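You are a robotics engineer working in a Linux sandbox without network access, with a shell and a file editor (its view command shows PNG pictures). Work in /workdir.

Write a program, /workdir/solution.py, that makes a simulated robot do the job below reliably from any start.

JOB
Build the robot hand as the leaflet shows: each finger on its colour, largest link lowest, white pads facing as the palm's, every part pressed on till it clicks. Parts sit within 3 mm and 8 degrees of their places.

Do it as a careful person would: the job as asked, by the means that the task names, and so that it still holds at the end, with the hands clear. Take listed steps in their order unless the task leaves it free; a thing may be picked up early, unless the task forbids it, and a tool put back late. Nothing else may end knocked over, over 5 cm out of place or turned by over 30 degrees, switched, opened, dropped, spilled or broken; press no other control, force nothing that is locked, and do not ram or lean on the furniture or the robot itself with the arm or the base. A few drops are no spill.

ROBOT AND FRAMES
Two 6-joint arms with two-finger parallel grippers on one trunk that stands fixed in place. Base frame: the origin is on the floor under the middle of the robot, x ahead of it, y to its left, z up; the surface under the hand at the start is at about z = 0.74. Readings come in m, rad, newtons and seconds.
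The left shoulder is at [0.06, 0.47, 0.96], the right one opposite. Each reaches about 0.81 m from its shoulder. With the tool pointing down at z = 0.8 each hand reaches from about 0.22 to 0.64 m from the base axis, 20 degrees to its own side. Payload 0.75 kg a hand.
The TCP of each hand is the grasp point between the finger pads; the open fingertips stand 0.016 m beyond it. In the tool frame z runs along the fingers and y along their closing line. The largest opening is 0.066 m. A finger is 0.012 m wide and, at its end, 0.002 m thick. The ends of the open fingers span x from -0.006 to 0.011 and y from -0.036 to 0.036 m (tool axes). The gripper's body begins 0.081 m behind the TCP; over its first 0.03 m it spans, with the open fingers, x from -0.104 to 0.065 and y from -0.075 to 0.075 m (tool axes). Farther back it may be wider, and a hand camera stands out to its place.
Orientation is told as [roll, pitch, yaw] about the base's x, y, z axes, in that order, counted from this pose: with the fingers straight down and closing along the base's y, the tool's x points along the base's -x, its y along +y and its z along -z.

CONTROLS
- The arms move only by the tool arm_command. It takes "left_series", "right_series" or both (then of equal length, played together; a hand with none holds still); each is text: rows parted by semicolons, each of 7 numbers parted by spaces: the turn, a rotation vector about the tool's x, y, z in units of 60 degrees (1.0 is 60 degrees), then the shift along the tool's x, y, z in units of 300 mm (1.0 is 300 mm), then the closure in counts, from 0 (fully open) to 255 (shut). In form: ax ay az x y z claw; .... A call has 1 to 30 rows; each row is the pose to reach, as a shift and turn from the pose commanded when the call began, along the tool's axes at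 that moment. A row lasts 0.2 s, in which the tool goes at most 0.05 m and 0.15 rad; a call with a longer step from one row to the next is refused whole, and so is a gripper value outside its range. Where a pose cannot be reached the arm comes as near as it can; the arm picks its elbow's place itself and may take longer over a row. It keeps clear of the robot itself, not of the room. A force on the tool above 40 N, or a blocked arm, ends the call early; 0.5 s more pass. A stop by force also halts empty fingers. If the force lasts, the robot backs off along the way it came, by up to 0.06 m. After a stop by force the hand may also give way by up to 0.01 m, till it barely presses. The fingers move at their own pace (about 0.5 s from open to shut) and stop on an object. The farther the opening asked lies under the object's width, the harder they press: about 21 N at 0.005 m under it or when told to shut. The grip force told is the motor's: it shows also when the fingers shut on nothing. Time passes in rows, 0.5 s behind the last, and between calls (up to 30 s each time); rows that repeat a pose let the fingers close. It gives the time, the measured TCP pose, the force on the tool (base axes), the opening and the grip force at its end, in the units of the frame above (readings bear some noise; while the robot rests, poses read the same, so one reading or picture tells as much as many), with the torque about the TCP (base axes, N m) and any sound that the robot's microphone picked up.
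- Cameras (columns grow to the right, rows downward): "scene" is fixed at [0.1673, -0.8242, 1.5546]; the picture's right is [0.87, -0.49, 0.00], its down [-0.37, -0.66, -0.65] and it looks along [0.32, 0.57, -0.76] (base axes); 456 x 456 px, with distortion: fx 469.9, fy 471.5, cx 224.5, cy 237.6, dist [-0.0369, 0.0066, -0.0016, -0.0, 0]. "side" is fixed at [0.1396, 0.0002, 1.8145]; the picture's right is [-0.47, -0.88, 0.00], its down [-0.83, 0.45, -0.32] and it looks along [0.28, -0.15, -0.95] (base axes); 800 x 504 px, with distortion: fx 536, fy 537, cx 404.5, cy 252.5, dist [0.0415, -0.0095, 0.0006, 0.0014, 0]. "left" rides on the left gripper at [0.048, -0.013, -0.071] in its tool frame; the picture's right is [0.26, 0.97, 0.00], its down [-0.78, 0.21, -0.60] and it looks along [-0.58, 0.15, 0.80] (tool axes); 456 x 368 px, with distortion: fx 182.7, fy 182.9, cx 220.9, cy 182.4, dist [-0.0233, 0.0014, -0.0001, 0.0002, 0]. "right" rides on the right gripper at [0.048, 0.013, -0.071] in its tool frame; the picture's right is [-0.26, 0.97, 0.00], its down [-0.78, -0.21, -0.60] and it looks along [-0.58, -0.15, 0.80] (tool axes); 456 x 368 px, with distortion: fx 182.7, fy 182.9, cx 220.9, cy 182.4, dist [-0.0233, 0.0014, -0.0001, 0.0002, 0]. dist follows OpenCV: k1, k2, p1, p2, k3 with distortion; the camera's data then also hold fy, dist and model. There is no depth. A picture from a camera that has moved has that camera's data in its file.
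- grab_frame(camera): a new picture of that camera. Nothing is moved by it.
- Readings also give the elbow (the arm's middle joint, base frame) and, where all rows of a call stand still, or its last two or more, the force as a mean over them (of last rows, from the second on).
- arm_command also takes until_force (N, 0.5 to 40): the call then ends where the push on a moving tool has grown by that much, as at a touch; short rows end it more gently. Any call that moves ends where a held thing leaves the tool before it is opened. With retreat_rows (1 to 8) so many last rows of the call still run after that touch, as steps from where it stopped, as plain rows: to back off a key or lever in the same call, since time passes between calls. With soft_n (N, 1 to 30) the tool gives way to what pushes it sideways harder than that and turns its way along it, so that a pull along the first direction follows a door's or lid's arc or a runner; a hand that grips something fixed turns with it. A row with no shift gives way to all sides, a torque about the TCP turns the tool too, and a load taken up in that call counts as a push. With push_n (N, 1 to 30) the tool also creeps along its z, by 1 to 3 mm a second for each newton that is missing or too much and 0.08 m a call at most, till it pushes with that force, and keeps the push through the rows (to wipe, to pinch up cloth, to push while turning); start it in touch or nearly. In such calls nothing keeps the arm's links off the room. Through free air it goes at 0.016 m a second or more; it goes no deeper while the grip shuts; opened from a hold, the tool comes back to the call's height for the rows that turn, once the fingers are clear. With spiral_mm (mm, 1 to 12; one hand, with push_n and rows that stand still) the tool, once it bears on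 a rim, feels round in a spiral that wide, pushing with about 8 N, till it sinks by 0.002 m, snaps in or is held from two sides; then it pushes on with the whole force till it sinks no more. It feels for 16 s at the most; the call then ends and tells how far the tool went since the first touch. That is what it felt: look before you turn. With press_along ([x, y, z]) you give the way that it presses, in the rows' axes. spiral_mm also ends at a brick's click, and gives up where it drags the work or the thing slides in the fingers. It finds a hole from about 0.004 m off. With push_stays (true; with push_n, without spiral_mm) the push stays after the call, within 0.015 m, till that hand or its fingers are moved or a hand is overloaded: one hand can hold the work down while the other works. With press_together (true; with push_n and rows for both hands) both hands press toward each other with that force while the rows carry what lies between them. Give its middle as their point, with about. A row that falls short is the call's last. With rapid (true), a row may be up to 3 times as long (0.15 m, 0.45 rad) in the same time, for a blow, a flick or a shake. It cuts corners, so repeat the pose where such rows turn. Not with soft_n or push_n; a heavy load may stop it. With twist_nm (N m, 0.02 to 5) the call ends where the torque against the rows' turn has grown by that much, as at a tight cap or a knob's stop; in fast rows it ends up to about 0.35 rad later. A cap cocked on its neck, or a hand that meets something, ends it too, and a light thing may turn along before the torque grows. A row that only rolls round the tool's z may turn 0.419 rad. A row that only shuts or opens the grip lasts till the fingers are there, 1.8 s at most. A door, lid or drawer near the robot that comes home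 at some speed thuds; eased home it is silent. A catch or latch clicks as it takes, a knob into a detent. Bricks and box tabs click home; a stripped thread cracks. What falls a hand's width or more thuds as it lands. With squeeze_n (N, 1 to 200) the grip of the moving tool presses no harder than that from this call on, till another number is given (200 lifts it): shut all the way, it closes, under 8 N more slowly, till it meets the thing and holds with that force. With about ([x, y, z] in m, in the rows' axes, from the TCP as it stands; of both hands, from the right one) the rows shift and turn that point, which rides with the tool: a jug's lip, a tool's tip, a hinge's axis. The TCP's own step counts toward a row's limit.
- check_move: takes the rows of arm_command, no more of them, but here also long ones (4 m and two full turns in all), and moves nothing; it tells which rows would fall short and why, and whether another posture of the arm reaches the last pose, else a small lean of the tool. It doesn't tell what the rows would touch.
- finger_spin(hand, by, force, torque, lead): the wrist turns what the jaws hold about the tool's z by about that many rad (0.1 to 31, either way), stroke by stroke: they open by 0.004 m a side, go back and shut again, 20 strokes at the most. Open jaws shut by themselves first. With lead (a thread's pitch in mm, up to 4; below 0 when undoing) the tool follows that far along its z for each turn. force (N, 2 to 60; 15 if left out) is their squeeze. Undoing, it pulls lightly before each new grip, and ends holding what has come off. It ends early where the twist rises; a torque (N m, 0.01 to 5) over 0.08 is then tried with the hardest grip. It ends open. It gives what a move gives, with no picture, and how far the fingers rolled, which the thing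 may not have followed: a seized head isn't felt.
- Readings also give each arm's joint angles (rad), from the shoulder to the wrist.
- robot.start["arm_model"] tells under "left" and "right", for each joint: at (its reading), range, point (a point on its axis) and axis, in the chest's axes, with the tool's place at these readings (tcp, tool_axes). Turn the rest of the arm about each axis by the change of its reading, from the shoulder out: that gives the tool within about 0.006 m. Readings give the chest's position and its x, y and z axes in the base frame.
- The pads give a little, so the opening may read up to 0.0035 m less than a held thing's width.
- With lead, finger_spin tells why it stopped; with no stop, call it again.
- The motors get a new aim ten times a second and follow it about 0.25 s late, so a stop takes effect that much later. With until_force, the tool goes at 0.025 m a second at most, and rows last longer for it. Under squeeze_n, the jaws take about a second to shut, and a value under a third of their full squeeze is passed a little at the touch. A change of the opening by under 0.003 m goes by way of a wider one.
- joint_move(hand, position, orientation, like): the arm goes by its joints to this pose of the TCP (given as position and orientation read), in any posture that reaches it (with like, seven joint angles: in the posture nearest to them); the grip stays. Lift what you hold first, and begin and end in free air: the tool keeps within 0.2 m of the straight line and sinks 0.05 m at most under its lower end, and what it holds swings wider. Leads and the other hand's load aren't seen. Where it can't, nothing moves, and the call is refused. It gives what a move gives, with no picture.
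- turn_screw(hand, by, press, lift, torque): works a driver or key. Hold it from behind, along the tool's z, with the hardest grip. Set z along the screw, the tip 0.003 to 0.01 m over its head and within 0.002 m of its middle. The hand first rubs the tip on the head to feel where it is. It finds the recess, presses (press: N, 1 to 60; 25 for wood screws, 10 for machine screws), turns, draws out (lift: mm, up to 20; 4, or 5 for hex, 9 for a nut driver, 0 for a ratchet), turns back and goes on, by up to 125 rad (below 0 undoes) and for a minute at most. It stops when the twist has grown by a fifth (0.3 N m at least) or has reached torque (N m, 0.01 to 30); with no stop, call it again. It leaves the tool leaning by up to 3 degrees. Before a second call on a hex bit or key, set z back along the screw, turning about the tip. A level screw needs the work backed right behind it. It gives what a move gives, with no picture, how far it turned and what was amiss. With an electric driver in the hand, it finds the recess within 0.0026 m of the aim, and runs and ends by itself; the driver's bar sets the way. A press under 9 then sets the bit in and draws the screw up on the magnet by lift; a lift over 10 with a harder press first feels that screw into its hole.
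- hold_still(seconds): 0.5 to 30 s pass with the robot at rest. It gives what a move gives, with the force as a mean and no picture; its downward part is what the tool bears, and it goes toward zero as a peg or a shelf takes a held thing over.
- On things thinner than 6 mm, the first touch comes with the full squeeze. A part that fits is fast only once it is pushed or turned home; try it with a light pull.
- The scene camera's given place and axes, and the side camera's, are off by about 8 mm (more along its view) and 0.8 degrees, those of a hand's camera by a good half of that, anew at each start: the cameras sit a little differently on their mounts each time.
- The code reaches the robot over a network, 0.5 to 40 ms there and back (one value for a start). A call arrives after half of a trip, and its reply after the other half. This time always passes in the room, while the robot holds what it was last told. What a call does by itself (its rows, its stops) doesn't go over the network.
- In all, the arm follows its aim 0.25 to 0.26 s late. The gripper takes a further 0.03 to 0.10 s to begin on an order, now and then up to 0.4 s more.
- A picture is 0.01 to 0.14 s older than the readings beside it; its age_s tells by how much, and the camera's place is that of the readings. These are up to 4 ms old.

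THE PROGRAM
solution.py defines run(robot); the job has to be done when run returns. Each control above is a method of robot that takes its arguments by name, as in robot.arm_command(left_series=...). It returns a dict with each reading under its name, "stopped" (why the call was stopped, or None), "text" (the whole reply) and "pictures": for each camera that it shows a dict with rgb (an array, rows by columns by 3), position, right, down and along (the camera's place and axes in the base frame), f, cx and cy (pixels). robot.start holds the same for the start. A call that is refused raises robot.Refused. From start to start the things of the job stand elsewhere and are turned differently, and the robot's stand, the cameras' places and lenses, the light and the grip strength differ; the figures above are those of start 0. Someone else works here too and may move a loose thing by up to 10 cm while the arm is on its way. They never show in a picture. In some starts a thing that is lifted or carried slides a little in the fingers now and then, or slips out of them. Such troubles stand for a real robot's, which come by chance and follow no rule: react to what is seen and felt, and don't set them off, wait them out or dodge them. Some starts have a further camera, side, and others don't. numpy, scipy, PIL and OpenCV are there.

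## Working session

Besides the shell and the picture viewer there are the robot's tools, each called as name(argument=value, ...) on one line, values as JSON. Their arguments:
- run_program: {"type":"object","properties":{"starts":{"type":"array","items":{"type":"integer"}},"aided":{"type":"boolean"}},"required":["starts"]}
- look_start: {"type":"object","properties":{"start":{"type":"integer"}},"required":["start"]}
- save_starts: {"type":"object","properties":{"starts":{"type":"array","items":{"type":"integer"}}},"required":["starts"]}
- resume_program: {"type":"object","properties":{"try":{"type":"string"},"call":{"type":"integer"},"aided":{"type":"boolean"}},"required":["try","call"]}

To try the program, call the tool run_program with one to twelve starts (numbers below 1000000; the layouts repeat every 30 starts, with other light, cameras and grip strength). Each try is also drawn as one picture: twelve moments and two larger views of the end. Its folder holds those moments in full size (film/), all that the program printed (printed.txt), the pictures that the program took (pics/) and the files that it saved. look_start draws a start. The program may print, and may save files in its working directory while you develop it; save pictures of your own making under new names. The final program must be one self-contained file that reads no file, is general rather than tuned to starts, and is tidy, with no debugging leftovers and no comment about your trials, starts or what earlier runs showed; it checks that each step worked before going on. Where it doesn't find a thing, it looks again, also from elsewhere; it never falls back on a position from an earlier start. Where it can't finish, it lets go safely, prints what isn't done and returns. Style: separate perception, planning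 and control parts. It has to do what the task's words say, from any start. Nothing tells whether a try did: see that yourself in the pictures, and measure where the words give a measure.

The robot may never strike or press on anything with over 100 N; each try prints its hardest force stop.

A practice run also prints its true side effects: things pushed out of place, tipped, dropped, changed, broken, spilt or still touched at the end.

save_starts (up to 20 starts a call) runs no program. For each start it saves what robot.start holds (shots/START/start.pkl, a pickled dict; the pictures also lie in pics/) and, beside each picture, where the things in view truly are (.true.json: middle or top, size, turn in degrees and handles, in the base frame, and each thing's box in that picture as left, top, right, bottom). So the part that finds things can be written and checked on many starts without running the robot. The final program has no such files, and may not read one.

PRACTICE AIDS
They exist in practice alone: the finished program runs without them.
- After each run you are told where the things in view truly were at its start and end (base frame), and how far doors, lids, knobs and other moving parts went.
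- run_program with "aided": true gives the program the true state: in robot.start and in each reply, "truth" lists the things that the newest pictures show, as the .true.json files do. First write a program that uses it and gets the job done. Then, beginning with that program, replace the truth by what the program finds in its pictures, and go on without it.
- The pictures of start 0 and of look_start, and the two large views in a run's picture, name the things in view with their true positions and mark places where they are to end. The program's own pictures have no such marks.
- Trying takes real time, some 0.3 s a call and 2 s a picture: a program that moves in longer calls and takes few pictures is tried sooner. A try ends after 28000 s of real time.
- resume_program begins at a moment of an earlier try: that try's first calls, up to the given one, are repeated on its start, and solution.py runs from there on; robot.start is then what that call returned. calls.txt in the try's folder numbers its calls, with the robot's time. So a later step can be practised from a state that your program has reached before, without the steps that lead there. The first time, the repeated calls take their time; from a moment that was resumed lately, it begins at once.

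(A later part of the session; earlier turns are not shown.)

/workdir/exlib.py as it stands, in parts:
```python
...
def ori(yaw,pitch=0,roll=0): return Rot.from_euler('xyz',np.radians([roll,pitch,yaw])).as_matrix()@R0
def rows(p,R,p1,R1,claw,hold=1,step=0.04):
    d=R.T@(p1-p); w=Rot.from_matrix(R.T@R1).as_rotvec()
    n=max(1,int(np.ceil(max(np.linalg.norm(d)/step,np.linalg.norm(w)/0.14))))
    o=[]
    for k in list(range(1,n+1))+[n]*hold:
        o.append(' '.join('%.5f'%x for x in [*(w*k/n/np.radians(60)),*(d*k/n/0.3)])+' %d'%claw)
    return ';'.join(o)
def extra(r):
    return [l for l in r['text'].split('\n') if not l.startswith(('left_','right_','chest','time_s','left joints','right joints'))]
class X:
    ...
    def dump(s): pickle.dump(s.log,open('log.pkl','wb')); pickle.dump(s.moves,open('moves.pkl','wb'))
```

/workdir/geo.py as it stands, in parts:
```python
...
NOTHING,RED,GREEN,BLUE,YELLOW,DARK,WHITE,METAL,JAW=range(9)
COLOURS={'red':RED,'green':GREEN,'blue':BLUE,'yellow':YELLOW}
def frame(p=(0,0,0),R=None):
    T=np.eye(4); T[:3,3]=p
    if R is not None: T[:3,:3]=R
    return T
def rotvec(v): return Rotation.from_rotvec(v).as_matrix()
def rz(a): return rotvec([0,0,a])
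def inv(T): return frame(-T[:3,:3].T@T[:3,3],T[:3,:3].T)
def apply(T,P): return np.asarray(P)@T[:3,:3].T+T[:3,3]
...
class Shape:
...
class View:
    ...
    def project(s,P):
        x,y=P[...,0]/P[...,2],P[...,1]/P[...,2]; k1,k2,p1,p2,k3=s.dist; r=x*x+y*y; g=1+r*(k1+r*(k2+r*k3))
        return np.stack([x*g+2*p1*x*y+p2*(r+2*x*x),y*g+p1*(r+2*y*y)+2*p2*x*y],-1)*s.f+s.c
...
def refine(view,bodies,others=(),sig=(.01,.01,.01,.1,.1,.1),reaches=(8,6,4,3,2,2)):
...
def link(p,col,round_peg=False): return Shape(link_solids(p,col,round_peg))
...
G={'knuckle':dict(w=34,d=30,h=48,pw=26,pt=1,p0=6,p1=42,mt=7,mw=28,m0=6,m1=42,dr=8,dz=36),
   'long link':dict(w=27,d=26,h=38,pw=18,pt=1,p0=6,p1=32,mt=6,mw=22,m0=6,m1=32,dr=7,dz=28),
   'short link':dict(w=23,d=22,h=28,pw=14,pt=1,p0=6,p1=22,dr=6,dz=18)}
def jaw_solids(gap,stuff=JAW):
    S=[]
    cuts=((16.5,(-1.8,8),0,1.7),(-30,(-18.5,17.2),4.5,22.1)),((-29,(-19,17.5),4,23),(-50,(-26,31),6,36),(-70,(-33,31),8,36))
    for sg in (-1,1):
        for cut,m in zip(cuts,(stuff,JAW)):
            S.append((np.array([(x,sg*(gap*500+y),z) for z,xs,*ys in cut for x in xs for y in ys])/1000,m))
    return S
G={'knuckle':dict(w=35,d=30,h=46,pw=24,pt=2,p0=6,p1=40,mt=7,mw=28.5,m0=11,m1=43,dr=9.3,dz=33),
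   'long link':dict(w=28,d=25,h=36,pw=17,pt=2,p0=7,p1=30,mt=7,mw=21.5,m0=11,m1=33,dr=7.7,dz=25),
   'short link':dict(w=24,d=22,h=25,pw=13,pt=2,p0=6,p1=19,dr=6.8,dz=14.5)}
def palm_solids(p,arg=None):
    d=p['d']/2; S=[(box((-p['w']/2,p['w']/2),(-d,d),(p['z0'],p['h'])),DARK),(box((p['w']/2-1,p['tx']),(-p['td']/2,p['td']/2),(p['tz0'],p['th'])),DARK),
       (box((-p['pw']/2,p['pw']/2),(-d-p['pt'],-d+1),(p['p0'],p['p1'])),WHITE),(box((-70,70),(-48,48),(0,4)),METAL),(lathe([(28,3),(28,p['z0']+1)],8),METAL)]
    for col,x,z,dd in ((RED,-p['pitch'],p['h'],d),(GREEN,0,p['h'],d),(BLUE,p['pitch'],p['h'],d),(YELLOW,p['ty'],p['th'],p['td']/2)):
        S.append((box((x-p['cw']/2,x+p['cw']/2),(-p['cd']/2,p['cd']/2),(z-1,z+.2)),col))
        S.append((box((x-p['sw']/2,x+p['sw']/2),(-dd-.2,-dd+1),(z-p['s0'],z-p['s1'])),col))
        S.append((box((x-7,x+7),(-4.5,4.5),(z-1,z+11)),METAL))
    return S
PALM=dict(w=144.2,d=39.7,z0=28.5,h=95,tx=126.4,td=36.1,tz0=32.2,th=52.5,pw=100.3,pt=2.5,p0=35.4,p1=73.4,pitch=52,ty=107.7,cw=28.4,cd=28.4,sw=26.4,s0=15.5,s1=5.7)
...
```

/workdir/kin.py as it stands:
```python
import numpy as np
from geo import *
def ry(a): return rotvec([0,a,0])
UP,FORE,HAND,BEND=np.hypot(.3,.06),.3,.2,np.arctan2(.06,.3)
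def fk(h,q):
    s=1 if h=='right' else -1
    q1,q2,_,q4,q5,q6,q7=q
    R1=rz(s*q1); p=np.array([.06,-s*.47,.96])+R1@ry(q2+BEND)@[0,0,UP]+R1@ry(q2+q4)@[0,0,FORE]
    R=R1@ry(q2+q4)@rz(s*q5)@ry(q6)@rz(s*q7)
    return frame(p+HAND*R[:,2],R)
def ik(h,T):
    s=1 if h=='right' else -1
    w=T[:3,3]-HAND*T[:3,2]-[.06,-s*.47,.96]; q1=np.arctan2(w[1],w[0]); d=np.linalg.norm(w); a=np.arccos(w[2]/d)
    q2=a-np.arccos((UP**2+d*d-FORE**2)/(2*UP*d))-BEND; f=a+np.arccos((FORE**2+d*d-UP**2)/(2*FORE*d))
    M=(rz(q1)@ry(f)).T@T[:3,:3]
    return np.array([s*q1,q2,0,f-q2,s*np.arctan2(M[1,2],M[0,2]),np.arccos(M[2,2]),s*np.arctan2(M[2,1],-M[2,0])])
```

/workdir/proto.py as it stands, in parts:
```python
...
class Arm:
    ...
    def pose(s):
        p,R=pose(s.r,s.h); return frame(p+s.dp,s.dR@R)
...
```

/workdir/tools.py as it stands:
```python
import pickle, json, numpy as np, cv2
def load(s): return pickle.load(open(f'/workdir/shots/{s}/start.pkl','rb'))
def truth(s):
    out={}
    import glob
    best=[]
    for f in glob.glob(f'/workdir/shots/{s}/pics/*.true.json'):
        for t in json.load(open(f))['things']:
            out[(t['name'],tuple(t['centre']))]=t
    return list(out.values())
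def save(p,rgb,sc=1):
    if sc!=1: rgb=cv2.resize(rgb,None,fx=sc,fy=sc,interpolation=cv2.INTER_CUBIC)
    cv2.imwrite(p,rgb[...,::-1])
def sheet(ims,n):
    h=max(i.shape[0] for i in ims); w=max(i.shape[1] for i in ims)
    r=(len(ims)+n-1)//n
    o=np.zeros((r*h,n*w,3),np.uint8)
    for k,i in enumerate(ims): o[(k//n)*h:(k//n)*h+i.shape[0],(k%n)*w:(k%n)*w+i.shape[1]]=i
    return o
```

```bash
cd /workdir && cat > t13.py <<'EOF'
from tools import *
ims=[]
for s in (9,18):
    L=pickle.load(open(f'runs/008_start{s}/log.pkl','rb'))
    ims+=[l['pic']['rgb'] for l in L if l['cam'] in('left','right') and l['tag']!='rand']
    ims+=[l['pic']['rgb'] for l in L if l['cam'] in('scene',)]+[L[10]['pic']['rgb']]
save('v/a.png',sheet(ims,4))
EOF
python t13.py
```

```text
(no output)
```

View /workdir/v/a.png

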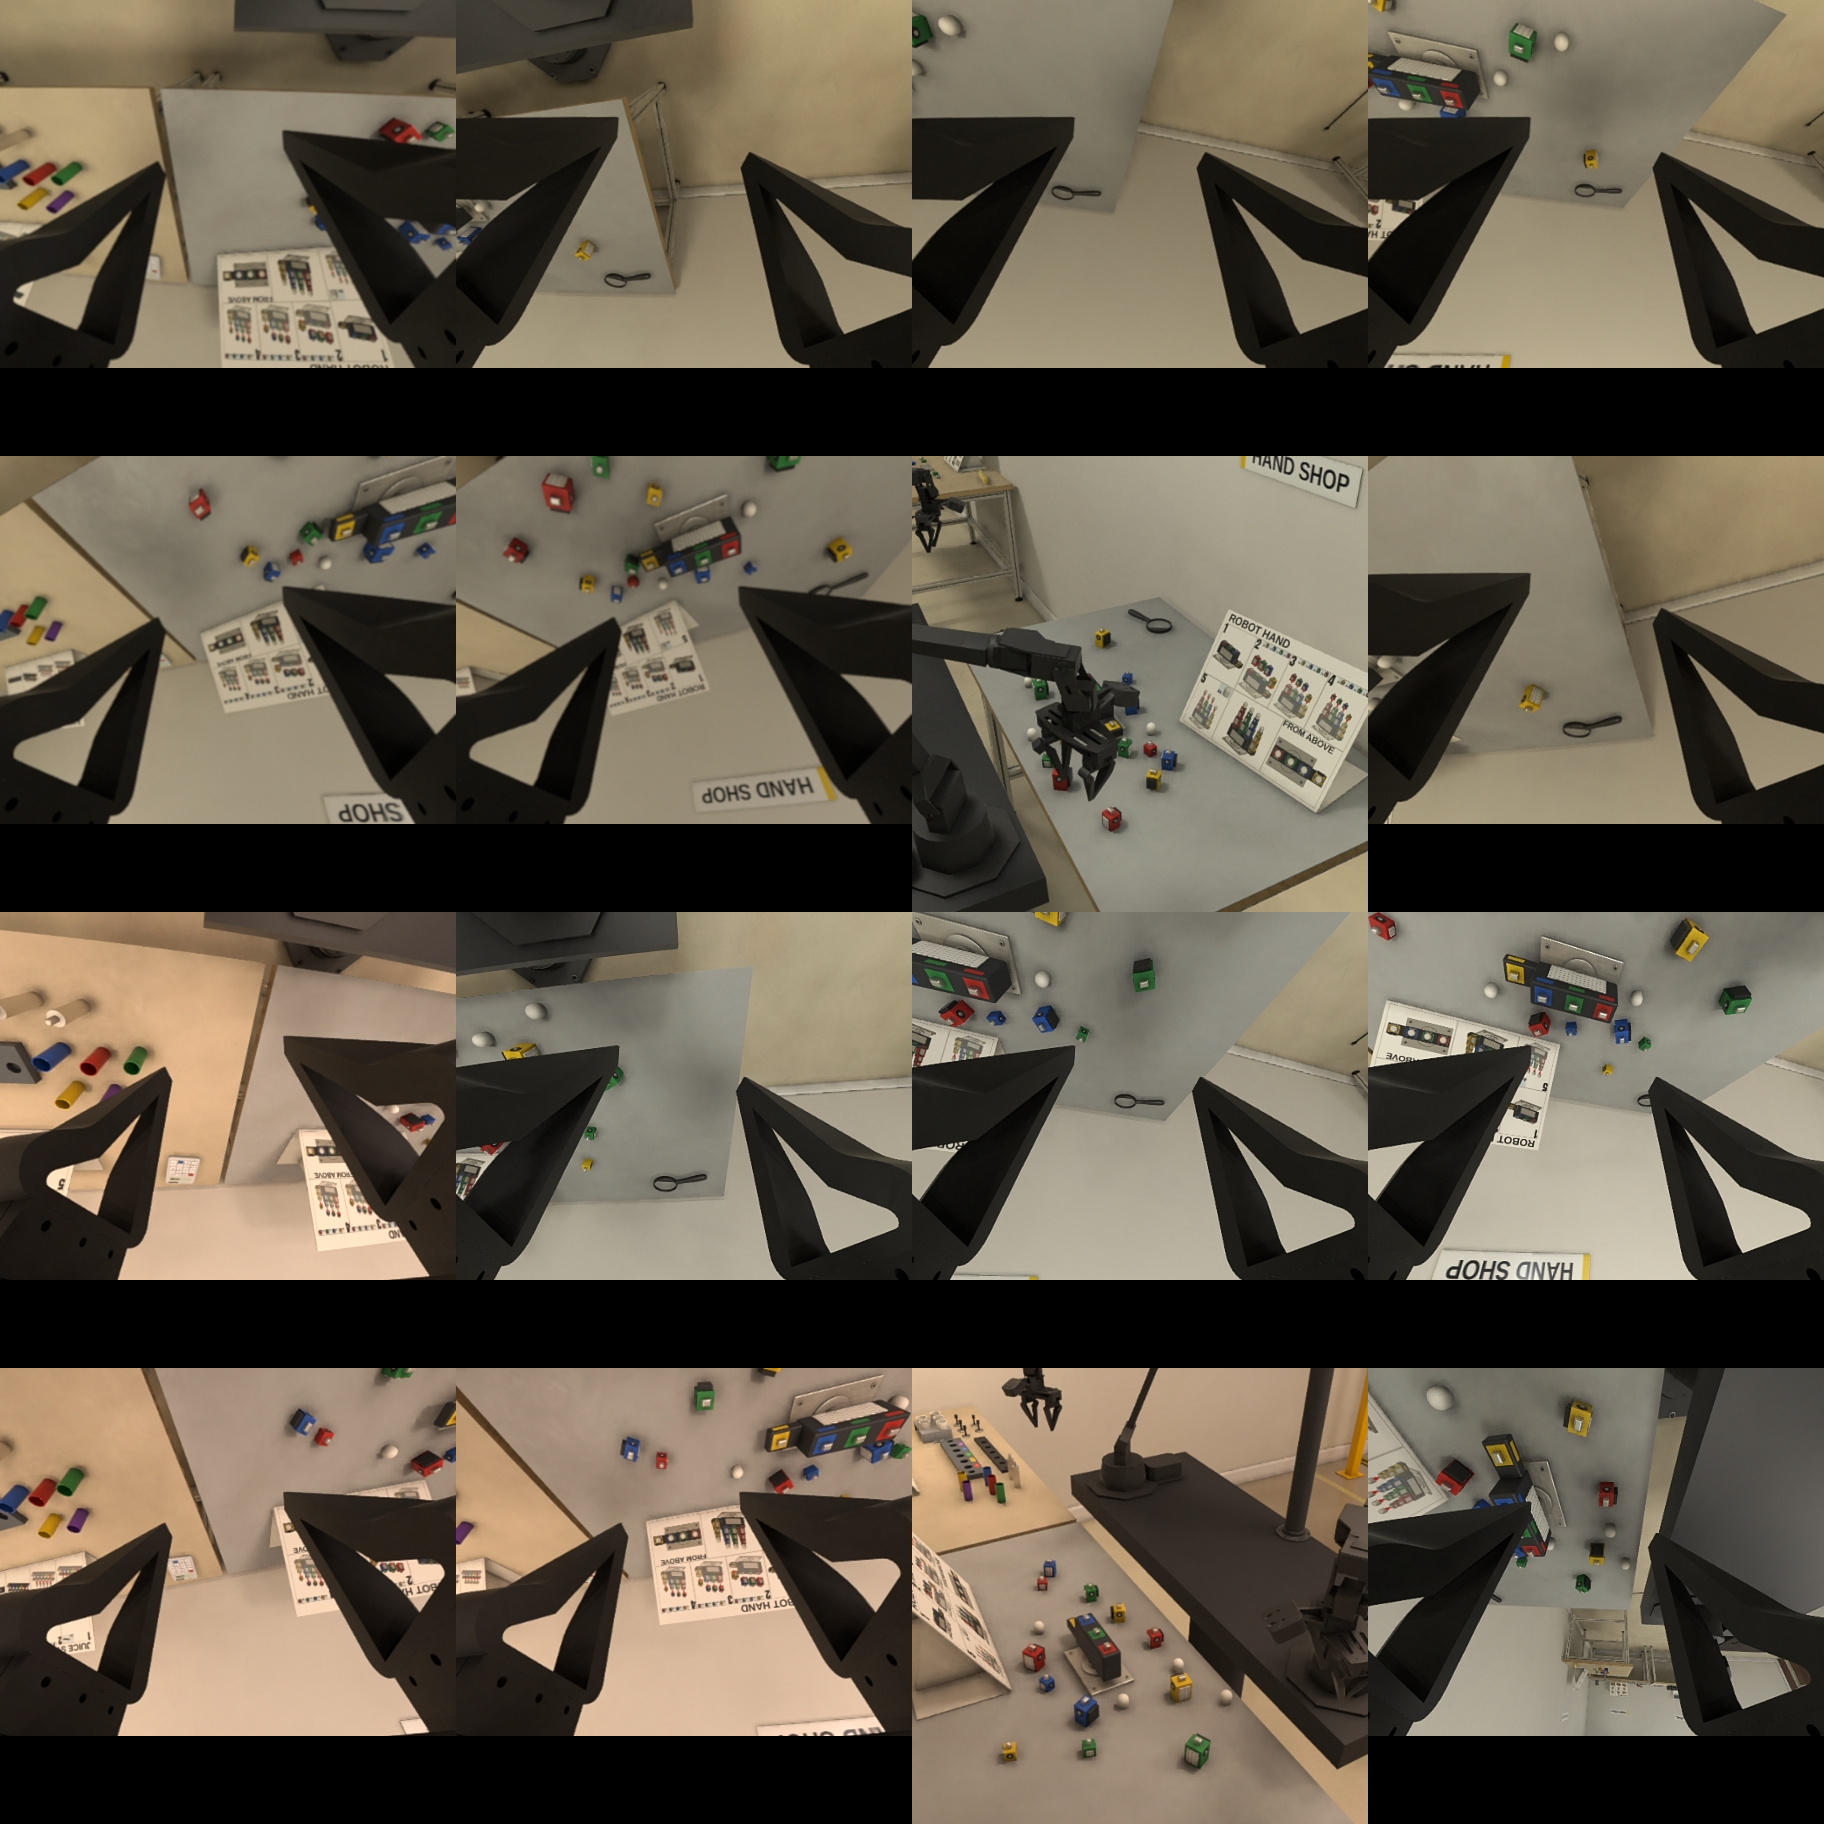

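```bash
cd /workdir && cat > t14.py <<'EOF'
from geo import *; from tools import *; from kin import *; from exlib import pose
np.set_printoptions(linewidth=200,suppress=True,precision=3)
HE={h:frame([.048,s*.0127,-.0707],Rotation.from_matrix([[-s*.256,-.7758,-.5768],[.9667,-s*.2055,-s*.1527],[0,-.5966,.8025]]).as_matrix()) for h,s in (('left',-1),('right',1))}
rv=lambda R:Rotation.from_matrix(R).as_rotvec()
res=pickle.load(open('palms.pkl','rb'))
def world(s):
    p=res[s][0][:3,3]; W=frame([round((p[0]-.375)/.05)*.05+.375,round((p[1]+.01)/.05)*.05-.01,.74],rz(-np.pi/2))
    B=[(Shape(palm_solids(PALM)),W,0)]
    for t in truth(s):
        if t['name']=='fingertip': continue
        c,k=t['name'].split(' ',1); g=G[k]
        B.append((link(g,COLOURS[c],k=='short link'),frame([*t['centre'][:2],.74],rz(np.radians(t['yaw'])))@frame((0,-.0025 if 'mt' in g else .001,0)),COLOURS[c]))
    return B
def calib(v,h,gap):
    sh=Shape(jaw_solids(gap,DARK)); best=None
    for d in ((0,0,0),(4,0,0),(-4,0,0),(0,4,0),(0,-4,0)):
        T=inv(HE[h])@frame(np.array(d)/1000)
        M,e=refine(v,[(sh,T)],sig=(.005,.005,.005,.004,.004,.004),reaches=(12,12,8,6,4,3,2,2)); sc=(e['wt']*(np.abs(e['res'])<1)*e['g']).sum()
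        if best is None or sc>best[0]: best=sc,M@T
    return inv(best[1])
if __name__=='__main__':
  out=[]
  for s in (0,3,9,18,6):
    L=pickle.load(open(f'runs/008_start{s}/log.pkl','rb')); B=world(s); W=B[0][1]
    P=np.array([apply(T,sh.centre) for sh,T,c in B[1:]]+[apply(W,p) for p in ((-.052,0,.095),(0,0,.095),(.052,0,.095),(.1077,0,.0525))]); cols=np.array([c for *_,c in B[1:]]+[1,2,3,4])
    for h in ('left','right'):
        LL=[l for l in L if l['cam']==h]; eye=calib(View(LL[1]['pic']),h,.066)
        for i,l in enumerate(LL):
            v=View(l['pic']); Tr=frame(*pose(l['read'],h)); Tr=v.T@inv(HE[h]) ; jaws=[(Shape(jaw_solids(.066)),inv(eye))]
            ch=v.signal[...,1:]; k=ch.argmax(2)+1; m=ch.max(2); sat=m/np.maximum(v.im.max(2),.25)
            E=np.dstack([cv2.GaussianBlur(((k==c)&(sat>.3)&(m>.08)).astype(np.float32),(0,0),4) for c in range(1,5)])
            g=np.radians(np.mgrid[-8:8.1:1,-8:8.1:1,-8:8.1:1].reshape(3,-1).T); Rs=rotvec(g)
            Q=np.einsum('nji,kj->nki',Rs,apply(inv(Tr),P)); Q=apply(inv(eye),Q); uv=np.round(v.project(Q)).astype(int)
            ok=(Q[...,2]>.02)&(uv>=0).all(2)&(uv<(456,368)).all(2)&(np.abs(Q[...,:2]/Q[...,2:]).max(2)<1.6); uv[~ok]=0
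            sc=(E[uv[...,1],uv[...,0],cols-1]*ok).sum(1); b=sc.argmax(); 
            if sc[b]<2: continue
            C=Tr@frame(R=Rs[b])@eye
            M,e=refine(v,[(sh,inv(C)@T) for sh,T,_ in B],jaws,sig=(.03,.03,.03,.05,.05,.05),reaches=(6,5,4,3,2,2,2))
            Tt=C@inv(M)@inv(eye); q=ik(h,Tr); r=np.median(np.abs(e['res']))
            out.append((s,h,i,Tr,Tt,eye,r,len(e['res'])))
            if s in(0,3): print(s,h,i,q[[0,1,3,4,5,6]].round(1),'dp',(1000*(Tt-Tr)[:3,3]).round(1),'dR tool',np.degrees(rv(Tr[:3,:3].T@Tt[:3,:3])).round(1),'base',np.degrees(rv(Tt[:3,:3]@Tr[:3,:3].T)).round(1),r.round(2),len(e['res']))
  pickle.dump(out,open('err.pkl','wb'))
EOF
python t14.py
```

```text
0 left 1 [ 0.3 -0.6  2.1 -0.1  1.3  0.3] dp [10.8  4.9 24.6] dR tool [-3.5  4.   2.4] base [ 4.1  4.  -1.1] 0.73 88
0 left 2 [ 1.1  0.   1.5 -0.3  1.4  1.1] dp [2.8 0.3 4.7] dR tool [-2.3 -2.7  3.3] base [ 3.3 -2.7 -2.3] 0.23 279
0 left 3 [ 0.9  0.5  1.2  0.   1.4 -0.3] dp [2.5 0.7 1.2] dR tool [-2.7  2.   3.8] base [ 2.9 -2.1 -3.6] 0.33 491
0 left 5 [ 0.9  0.2  1.6  0.   1.3 -0.3] dp [3.3 1.5 0.7] dR tool [-2.7  1.8  4.2] base [ 2.8 -2.2 -4. ] 0.35 387
0 left 7 [ 0.6  0.2  1.7  0.4  1.2 -1.5] dp [-3.   1.6 -2.1] dR tool [0.9 3.5 4.5] base [ 3.  -2.1 -4.6] 0.41 406
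0 left 8 [ 1.2  0.9  0.3 -0.   1.8  0.3] dp [1.1 4.1 1.1] dR tool [-2.8  0.   2.4] base [ 2.  -2.4 -2. ] 0.34 559
0 left 9 [-0.2 -0.3  2.4  0.3  1.  -1.7] dp [-7.1  3.7  1. ] dR tool [1.1 3.2 4.9] base [ 3.1  0.6 -5. ] 0.42 214
0 left 11 [ 0.2 -0.3  2.1  0.2  1.2 -1.2] dp [0.5 4.2 1.2] dR tool [0.1 3.7 4.5] base [ 3.9 -0.2 -4.4] 0.34 247
0 left 15 [ 0.5  0.   1.9 -0.1  1.2 -1.3] dp [2.2 5.  6. ] dR tool [-0.3  3.8  4.3] base [ 3.8 -0.8 -4.4] 0.41 297
0 left 16 [ 1.   0.8  0.8  0.1  1.8 -2.6] dp [-3.6 -0.1  4.4] dR tool [4.5 1.  1.2] base [ 3.4 -2.6 -2.1] 0.36 244
0 right 0 [-0.6 -0.4  2.1  0.   1.4 -1. ] dp [-2.9  4.9  1.3] dR tool [-0.5  1.9  0.6] base [-0.2  2.  -0.6] 0.32 128
0 right 1 [ 0.3 -0.6  2.1 -0.1  1.3  0.3] dp [ 0.2 -3.2 -0.8] dR tool [1.3 1.6 0.8] base [-1.   1.6 -1.2] 0.34 423
0 right 2 [ 1.1  0.   1.5 -0.3  1.4  1.1] dp [ 7.9 -6.8  1.8] dR tool [1.9 0.5 0.9] base [-1.4  0.5 -1.6] 0.35 499
0 right 3 [ 0.5  0.5  1.4  0.2  1.6 -2.6] dp [ 2.6 -4.1  2.6] dR tool [-2.5 -2.1  0.8] base [-2.4  2.3  0.3] 0.4 593
0 right 4 [ 1.2  0.7  0.9  0.   1.5 -2.1] dp [ 5.1 -6.4  5. ] dR tool [-2.1 -0.6  1.1] base [-2.2  0.3 -1.1] 0.47 289
0 right 5 [-0.2 -0.4  2.3  0.   1.2 -2.9] dp [0.  1.1 4. ] dR tool [-2.7 -1.9  0.5] base [-1.5  2.9 -0.6] 0.42 252
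0 right 6 [ 1.   0.5  1.2 -0.1  1.5  1.7] dp [ 3.9 -6.1  3.1] dR tool [ 1.7 -1.2  0.9] base [-2.   0.1 -1.1] 0.39 526
0 right 7 [1.  0.3 1.6 0.2 1.1 2.3] dp [ 4.3 -6.2  1.8] dR tool [ 1.5 -1.9  0.5] base [-2.1  1.1 -0.2] 0.36 436
0 right 8 [-0.3 -0.5  2.5 -0.   1.  -2.3] dp [-1.1  1.   1.1] dR tool [-2.9 -0.6  0.4] base [-0.5  2.9 -0.6] 0.58 288
0 right 9 [ 0.2  0.1  2.   0.4  1.1 -1.7] dp [-0.  -1.3  1. ] dR tool [-3.2  0.6  0.4] base [-1.1  3.   0.6] 0.41 523
0 right 10 [-0.2 -0.3  2.1  0.2  1.5 -2.5] dp [-0.8 -0.2  4.9] dR tool [-3.1 -1.   1. ] base [-1.1  3.2 -0.2] 0.43 309
0 right 11 [ 0.4 -0.3  2.3 -0.2  1.1  1.2] dp [ 4.  -7.9  2.5] dR tool [ 2.1  0.8 -0.2] base [-0.9  2.1 -0.2] 0.42 294
0 right 12 [0.7 0.  1.8 0.1 1.4 0.4] dp [ 3.6 -5.2  3.6] dR tool [1.5 1.8 0.6] base [-2.1  1.3 -0.4] 0.36 481
0 right 13 [ 0.9  0.2  1.6  0.1  1.3 -1.4] dp [ 3.8 -6.5  2.1] dR tool [-2.6  0.8  0.7] base [-2.3  1.6 -0.4] 0.35 533
0 right 16 [-0.2 -0.2  2.2  0.3  1.2 -1.7] dp [-1.   0.6  0.5] dR tool [-2.9  0.8  0.5] base [-0.2  3.   0.4] 0.43 433
3 left 1 [ 0.3 -0.6  2.1 -0.1  1.3  0.3] dp [-2.9 -4.   5.4] dR tool [ 4.9 -1.6 -3.8] base [-5.8 -1.6  2. ] 0.34 149
3 left 2 [ 1.1  0.   1.5 -0.3  1.4  1.1] dp [-8.3 -3.   2.7] dR tool [ 4.4  2.6 -3.3] base [-5.3  2.6  1.5] 0.29 446
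3 left 3 [0.5 0.1 1.7 0.2 1.3 1.7] dp [-1.3 -4.9  5.2] dR tool [ 2.5  4.1 -4.1] base [-4.4 -0.7  4.4] 0.39 140
3 left 4 [ 0.9  0.1  2.  -0.4  0.9  1.1] dp [-9.5 -1.7  0.9] dR tool [ 4.1  1.3 -5.5] base [-5.7  1.4  3.8] 0.36 346
3 left 6 [ 0.9  0.2  1.8  0.2  1.2 -1.5] dp [-6.6 -6.7  4.9] dR tool [-3.  -3.7 -4.3] base [-4.2  1.1  4.8] 0.42 369
3 left 8 [ 1.3  0.3  1.4 -0.3  1.3  1.3] dp [-11.   -1.9  -0. ] dR tool [ 4.   2.8 -3.9] base [-5.   2.9  2.4] 0.34 578
3 left 9 [ 1.1  0.1  1.8 -0.5  1.2  1.6] dp [-11.5  -3.2  -1.5] dR tool [ 2.6  3.6 -4.4] base [-5.1  2.   2.9] 0.38 277
3 left 11 [ 0.1 -0.6  2.4 -0.   1.2 -2.6] dp [ 1.  -4.6  4. ] dR tool [-4.5 -0.1 -4.1] base [-4.6 -1.8  3.6] 0.41 249
3 left 12 [-0.2 -0.4  2.3  0.2  1.5 -2.5] dp [ 4.2 -0.8 15.7] dR tool [-4.  -0.5 -3.5] base [-2.  -1.9  4.6] 0.19 103
3 left 14 [ 0.8 -0.2  2.4 -0.2  1.1 -1.3] dp [-8.3 -9.6  6.9] dR tool [ 0.2 -4.7 -4.7] base [-4.4  1.9  4.7] 0.25 167
3 left 15 [ 0.3 -0.6  2.4  0.2  1.  -0.7] dp [-1.8 -3.3  6.3] dR tool [ 0.6 -5.2 -4.9] base [-5.6 -1.1  4.4] 0.38 281
3 left 16 [ 0.7 -0.4  2.5  0.   0.8 -0.1] dp [-5.3 -6.3  5.7] dR tool [ 2.7 -3.6 -5.8] base [-5.6  0.8  4.7] 0.36 341
3 right 1 [ 0.3 -0.6  2.1 -0.1  1.3  0.3] dp [-2.6  2.9  1.1] dR tool [-3.8  0.   1. ] base [3.9 0.  0.3] 0.24 374
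3 right 2 [ 1.1  0.   1.5 -0.3  1.4  1.1] dp [-6.7 -0.9  0. ] dR tool [-2.7  2.9  0.5] base [2.7 2.9 0.5] 0.32 517
3 right 3 [ 0.5 -0.2  2.2 -0.   1.   0.2] dp [-2.3  1.9  3.3] dR tool [-3.3 -0.1  2.2] base [ 3.4  1.3 -1.6] 0.37 410
3 right 5 [ 1.2  0.7  1.  -0.2  1.6 -1.4] dp [-3.6 -1.2  3.7] dR tool [ 0.  -4.4 -0. ] base [ 2.4  3.7 -0. ] 0.22 244
3 right 6 [-0.3 -0.1  2.1  0.2  1.4 -2.7] dp [ 4.5 -1.6 -0.3] dR tool [ 4.3 -1.   0.1] base [ 3.3 -2.4 -1.8] 0.32 336
3 right 7 [ 1.   0.6  1.1 -0.   1.3  0.3] dp [-3.9  0.4  3.6] dR tool [-3.8 -0.   0.9] base [ 3.1  2.3 -0.8] 0.35 628
3 right 8 [ 0.3 -0.3  2.2  0.1  1.1 -0.5] dp [1.2 0.2 2.7] dR tool [-3.1 -2.5  1.4] base [ 4.1  0.4 -1. ] 0.24 320
3 right 9 [ 0.1 -0.3  2.1  0.   1.3 -0.6] dp [3.  0.5 0.8] dR tool [-3.1 -3.1  0.7] base [ 4.4 -0.2 -0.6] 0.28 194
3 right 10 [ 0.9  0.3  1.5 -0.1  1.5 -0.6] dp [-4.6  0.4  1.4] dR tool [-2.9 -3.3  0.2] base [ 3.5  2.5 -0.6] 0.35 642
3 right 11 [ 1.3  0.5  1.3 -0.4  1.1  1.1] dp [-6.1 -3.3  0.1] dR tool [-2.5  2.2  1.6] base [ 2.   3.  -0.5] 0.4 555
3 right 12 [ 0.1 -0.1  2.1  0.2  0.9 -0.8] dp [ 0.9 -1.2  3. ] dR tool [-1.3 -3.1  2.3] base [ 3.5 -0.6 -2.1] 0.33 346
3 right 13 [ 0.9  0.2  1.8 -0.2  1.2  1.8] dp [-7.2  1.4  0.1] dR tool [-0.6  3.6  1.4] base [ 3.4  1.6 -1.2] 0.34 506
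3 right 14 [ 0.6  0.2  1.5 -0.1  1.3  1. ] dp [-3.8  1.6  2. ] dR tool [-2.9  2.3  1.1] base [ 3.6  1.3 -0.8] 0.28 652
3 right 15 [ 0.6  0.3  1.5 -0.   1.4 -0.5] dp [-4.   1.   1.9] dR tool [-3.  -2.9  0.5] base [ 3.9  1.4 -0.8] 0.26 528/workdir/t14.py:33: RuntimeWarning: invalid value encountered in cast
  Q=np.einsum('nji,kj->nki',Rs,apply(inv(Tr),P)); Q=apply(inv(eye),Q); uv=np.round(v.project(Q)).astype(int)
```

```bash
cd /workdir && cat > t15.py <<'EOF'
from geo import *; from kin import *; import pickle
from scipy.optimize import least_squares
np.set_printoptions(linewidth=200,suppress=True,precision=1)
rv=lambda R:Rotation.from_matrix(R).as_rotvec()
out=pickle.load(open('err.pkl','rb'))
for s in (0,3,9,18,6):
  for h in ('left','right'):
    D=[(ik(h,Tr),Tr,Tt) for s_,h_,i,Tr,Tt,eye,r,n in out if s_==s and h_==h and n>230 and r<.6]
    def f(x,tool):
        o=[]
        for q,Tr,Tt in D:
            T=fk(h,q+np.insert(x[:6],2,0))
            if tool: T=T@frame(x[6:9],rotvec(x[9:12]))
            o.append(np.r_[(T-Tt)[:3,3]/.002,rv(T[:3,:3]@Tt[:3,:3].T)/.008])
        return np.r_[np.ravel(o),x[:6]/.1,x[6:9]/.003,x[9:]/.01]
    for tool in (0,1):
        x=least_squares(f,np.zeros(12),args=(tool,),loss='soft_l1').x; r=f(x,tool)[:-12].reshape(-1,6)
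        print(s,h,len(D),'dq',np.degrees(x[:6]),'tool',1000*x[6:9],np.degrees(x[9:]),'rms mm',2*np.sqrt((r[:,:3]**2).mean(0)),'deg',np.degrees(.008*np.sqrt((r[:,3:]**2).mean(0))))
EOF
python t15.py
```

```text
0 left 8 dq [ 1.3  0.5 -1.2 -3.6  1.6 -1.8] tool [0. 0. 0.] [0. 0. 0.] rms mm [1.9 1.3 1.7] deg [0.3 0.3 0.4]
0 left 8 dq [ 1.3  0.3 -0.7 -3.7  1.3 -1.7] tool [-0.9  1.3 -0.6] [0.2 0.1 0. ] rms mm [1.1 1.6 1.7] deg [0.3 0.2 0.4]
0 right 14 dq [-0.4  1.1 -1.8 -0.9  3.   0.5] tool [0. 0. 0.] [0. 0. 0.] rms mm [1.7 2.7 2.6] deg [0.6 0.5 0.3]
0 right 14 dq [-0.4  1.  -1.8 -0.9  3.1  0.5] tool [-1.2 -0.8  0.9] [-0.5  0.1  0. ] rms mm [1.8 2.1 2.6] deg [0.4 0.4 0.2]
3 left 8 dq [-0.5 -2.1  1.9  4.1 -2.9  2.2] tool [0. 0. 0.] [0. 0. 0.] rms mm [1.3 3.1 3.3] deg [0.3 0.4 0.1]
3 left 8 dq [-0.7 -1.7  1.8  4.2 -3.   2. ] tool [ 1.   0.4 -2.9] [ 0.2 -0.3 -0. ] rms mm [1.6 2.8 2.6] deg [0.2 0.4 0.1]
3 right 13 dq [-1.3 -1.   0.9  4.  -1.  -1.4] tool [0. 0. 0.] [0. 0. 0.] rms mm [2.2 3.3 1.5] deg [0.2 0.3 0.1]
3 right 13 dq [-1.2 -0.8  0.9  3.8 -1.1 -1.3] tool [ 1.5 -0.8 -1.5] [-0.3 -0.1 -0. ] rms mm [2.1 2.6 1.4] deg [0.2 0.3 0.1]
9 left 2 dq [-1.2  0.8 -1.5  0.4  3.6 -3.9] tool [0. 0. 0.] [0. 0. 0.] rms mm [1.  0.4 0.5] deg [0.  0.  0.2]
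9 left 2 dq [-1.3  0.7 -1.3  0.4  3.5 -3.9] tool [-1.  -0.6  0.5] [-0.1  0.   0. ] rms mm [0.4 0.  0.3] deg [0.  0.  0.1]
9 right 12 dq [ 1.9 -0.6  0.3 -3.2 -1.3  6.8] tool [0. 0. 0.] [0. 0. 0.] rms mm [1.8 1.6 1.6] deg [0.6 0.4 0.2]
9 right 12 dq [ 1.9 -0.5  0.7 -3.3 -1.8  6.9] tool [-1.3  1.  -2.6] [0.4 0.2 0. ] rms mm [1.4 1.  1.4] deg [0.4 0.4 0.2]
18 left 12 dq [ 0.2  0.7 -1.  -1.9  1.5  0.5] tool [0. 0. 0.] [0. 0. 0.] rms mm [1.3 1.8 1.5] deg [0.2 0.2 0.1]
18 left 12 dq [ 0.2  0.7 -0.7 -1.9  1.3  0.6] tool [-0.7  0.8 -0.5] [ 0.1  0.1 -0. ] rms mm [1.2 1.6 1.4] deg [0.1 0.1 0.1]
18 right 9 dq [-1.8 -0.1 -0.4  3.8  1.5 -4.2] tool [0. 0. 0.] [0. 0. 0.] rms mm [1.1 0.8 0.6] deg [0.3 0.3 0.1]
18 right 9 dq [-1.8 -0.2 -0.1  3.6  1.2 -4.2] tool [-0.6  0.1 -0.7] [-0.3  0.  -0. ] rms mm [0.8 0.7 0.6] deg [0.2 0.3 0.1]
6 left 11 dq [ 0.3 -0.2  0.1 -0.2 -0.4  1.6] tool [0. 0. 0.] [0. 0. 0.] rms mm [1.  0.7 1.1] deg [0.2 0.2 0.1]
6 left 11 dq [ 0.3 -0.2  0.2 -0.3 -0.5  1.6] tool [ 0.1  0.2 -0.6] [ 0.  -0.1 -0. ] rms mm [0.9 0.7 1.1] deg [0.2 0.2 0.1]
6 right 11 dq [-1.1  0.1 -0.8  2.6  1.3  0.9] tool [0. 0. 0.] [0. 0. 0.] rms mm [1.9 1.3 1.4] deg [0.4 0.3 0.1]
6 right 11 dq [-1.2  0.2 -0.7  2.6  1.2  0.8] tool [ 0.3  0.7 -1. ] [-0.  -0.2  0. ] rms mm [2.  0.8 1.4] deg [0.4 0.3 0.1]
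```

```bash
cd /workdir && cat > e3.py <<'EOF'
def run(robot):
    h='right'; log=[]
    r=robot.joint_move(hand=h,position=[.42,-.55,.95],orientation=[0,0,0]); print(extra(r))
    cmd=frame([.42,-.55,.95],ori(0))
    def go(T,hold=2,tag='',**k):
        nonlocal cmd
        r=robot.arm_command(right_series=rows(cmd[:3,3],cmd[:3,:3],T[:3,3],T[:3,:3],255,hold,.02),**k); cmd=T
        log.append((tag,ik(h,T),ik(h,frame(*pose(r,h))),r['right_ft_force'],r['right_wrist_torque']))
        if extra(r): print(tag,extra(r))
        if r['stopped']: cmd=frame(*pose(r,h))
    for x,y in ((.42,-.55),(.50,-.20)):
        go(frame([x,y,.9],ori(0)),tag='up')
        for z in (.78,.77,.765,.76,.755,.75,.745,.74,.735,.73): go(frame([x,y,z],ori(0)),tag='z%.3f'%z)
        for d in ((.008,0,0,0,0),(-.008,0,0,0,0),(0,.015,0,0,0),(0,-.015,0,0,0),(0,0,4,0,0),(0,0,-4,0,0),(0,0,0,3,0),(0,0,0,-3,0),(0,0,0,0,4),(0,0,0,0,-4)):
            go(frame([x+d[0],y+d[1],.735],ori(*d[2:])),tag=str(d))
        go(frame([x,y,.9],ori(0)),tag='up')
    pickle.dump(log,open('e3.pkl','wb'))
    for x in (.3,.26,.24,.22,.2,.18,.16):
      for y,yaw in ((-.05,0),(-.05,90),(-.45,0),(-.45,90)):
        T=frame([x,y,.765],ori(yaw)); D=inv(cmd)@T
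        t0=time.time()
        r=robot.check_move(right_series=' '.join('%.5f'%v for v in [*(Rotation.from_matrix(D[:3,:3]).as_rotvec()/np.radians(60)),*(D[:3,3]/.3)])+' 255'); print(x,y,yaw,round(time.time()-t0,1),r['text'][:160])
EOF
cat exlib.py geo.py kin.py e3.py | grep -v "^from geo" > solution.py
```

```text
(no output)
```

run_program(starts=[18], aided=true)

```text
start 18: the program ran to its end; ended at 62 s after 73 calls; force stops 15, the hardest at 57 N; side effects: none; picture: runs/009_start18/film.png
truly, at the start (base frame, m): red knuckle middle [0.543, 0.07, 0.768], turned 123.0 degrees; red long link middle [0.278, 0.128, 0.763], turned 84.0 degrees; red short link middle [0.427, -0.197, 0.758], turned 159.0 degrees; fingertip middle [0.276, 0.225, 0.755], turned -146.0 degrees; green knuckle middle [0.367, 0.447, 0.768], turned 116.0 degrees; green long link middle [0.335, -0.098, 0.763], turned 80.0 degrees; green short link middle [0.537, 0.344, 0.758], turned 164.0 degrees; fingertip middle [0.496, -0.034, 0.755], turned 107.0 degrees; blue knuckle middle [0.507, 0.267, 0.768], turned 25.0 degrees; blue long link middle [0.385, -0.25, 0.763], turned 146.0 degrees; blue short link middle [0.546, 0.147, 0.758], turned 110.0 degrees; fingertip middle [0.428, 0.265, 0.755], turned -1.0 degrees; yellow knuckle middle [0.311, 0.293, 0.768], turned 173.0 degrees; yellow long link middle [0.312, 0.007, 0.763], turned -112.0 degrees; yellow short link middle [0.67, 0.285, 0.758], turned 72.0 degrees; fingertip middle [0.238, 0.352, 0.755], turned 62.0 degrees
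truly, at the end (base frame, m): red knuckle middle [0.543, 0.07, 0.768], turned 123.0 degrees; red long link middle [0.278, 0.128, 0.763], turned 84.0 degrees; red short link middle [0.427, -0.197, 0.758], turned 159.0 degrees; fingertip middle [0.276, 0.225, 0.755], turned -146.0 degrees; green knuckle middle [0.367, 0.447, 0.768], turned 116.0 degrees; green long link middle [0.335, -0.098, 0.763], turned 80.0 degrees; green short link middle [0.537, 0.344, 0.758], turned 164.0 degrees; fingertip middle [0.496, -0.034, 0.755], turned 107.0 degrees; blue knuckle middle [0.507, 0.267, 0.768], turned 25.0 degrees; blue long link middle [0.385, -0.25, 0.763], turned 146.0 degrees; blue short link middle [0.546, 0.147, 0.758], turned 110.0 degrees; fingertip middle [0.428, 0.265, 0.755], turned -1.0 degrees; yellow knuckle middle [0.311, 0.293, 0.768], turned 173.0 degrees; yellow long link middle [0.312, 0.007, 0.763], turned -112.0 degrees; yellow short link middle [0.67, 0.285, 0.758], turned 72.0 degrees; fingertip middle [0.238, 0.352, 0.755], turned 62.0 degrees
 in reach
0.26 -0.45 90 0.2 every row is in reach
0.24 -0.05 0 0.2 every row is in reach
0.24 -0.05 90 0.2 every row is in reach
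0.24 -0.45 0 0.2 every row is in reach
0.24 -0.45 90 0.2 every row is in reach
0.22 -0.05 0 0.2 every row is in reach
0.22 -0.05 90 0.2 every row is in reach
0.22 -0.45 0 0.2 right hand would fall short: row 1 (row 1: the arm would meet the robot's body; short by 0.014 m and 0.0 rad; no clear posture reaches the last pose from here; 
0.22 -0.45 90 0.2 right hand would fall short: row 1 (row 1: the arm would meet the robot's body; short by 0.03 m and 0.122 rad; no clear posture reaches the last pose from here;
0.2 -0.05 0 0.2 every row is in reach
0.2 -0.05 90 0.2 every row is in reach
0.2 -0.45 0 0.2 right hand would fall short: row 1 (row 1: the arm would meet the robot's body; short by 0.037 m and 0.0 rad; no clear posture reaches the last pose from here; 
0.2 -0.45 90 0.3 right hand would fall short: row 1 (row 1: the arm would meet the robot's body; short by 0.051 m and 0.192 rad; no clear posture reaches the last pose from here
0.18 -0.05 0 0.2 right hand would fall short: row 1 (row 1: the arm would meet the robot's body; short by 0.027 m and 0.0 rad; no clear posture reaches the last pose from here)
0.18 -0.05 90 0.3 right hand would fall short: row 1 (row 1: the arm would meet the robot's body; short by 0.027 m and 0.105 rad; no clear posture reaches the last pose from here
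0.18 -0.45 0 0.3 right hand would fall short: row 1 (row 1: the arm would meet the robot's body; short by 0.054 m and 0.0 rad; no clear posture reaches the last pose from here)
0.18 -0.45 90 0.2 right hand would fall short: row 1 (row 1: the arm would meet the robot's body; short by 0.068 m and 0.244 rad; no clear posture reaches the last pose from here
0.16 -0.05 0 0.2 right hand would fall short: row 1 (row 1: the arm would meet the robot's body; short by 0.049 m and 0.0 rad; no clear posture reaches the last pose from here)
0.16 -0.05 90 0.2 right hand would fall short: row 1 (row 1: the arm would meet the robot's body; short by 0.052 m and 0.209 rad; no clear posture reaches the last pose from here
0.16 -0.45 0 0.2 right hand would fall short: row 1 (row 1: the arm would meet the robot's body; short by 0.071 m and 0.0 rad; no clear posture reaches the last pose from here)
0.16 -0.45 90 0.3 right hand would fall short: row 1 (row 1: the arm would meet the robot's body; short by 0.082 m and 0.297 rad; no clear posture reaches the last pose from here
```

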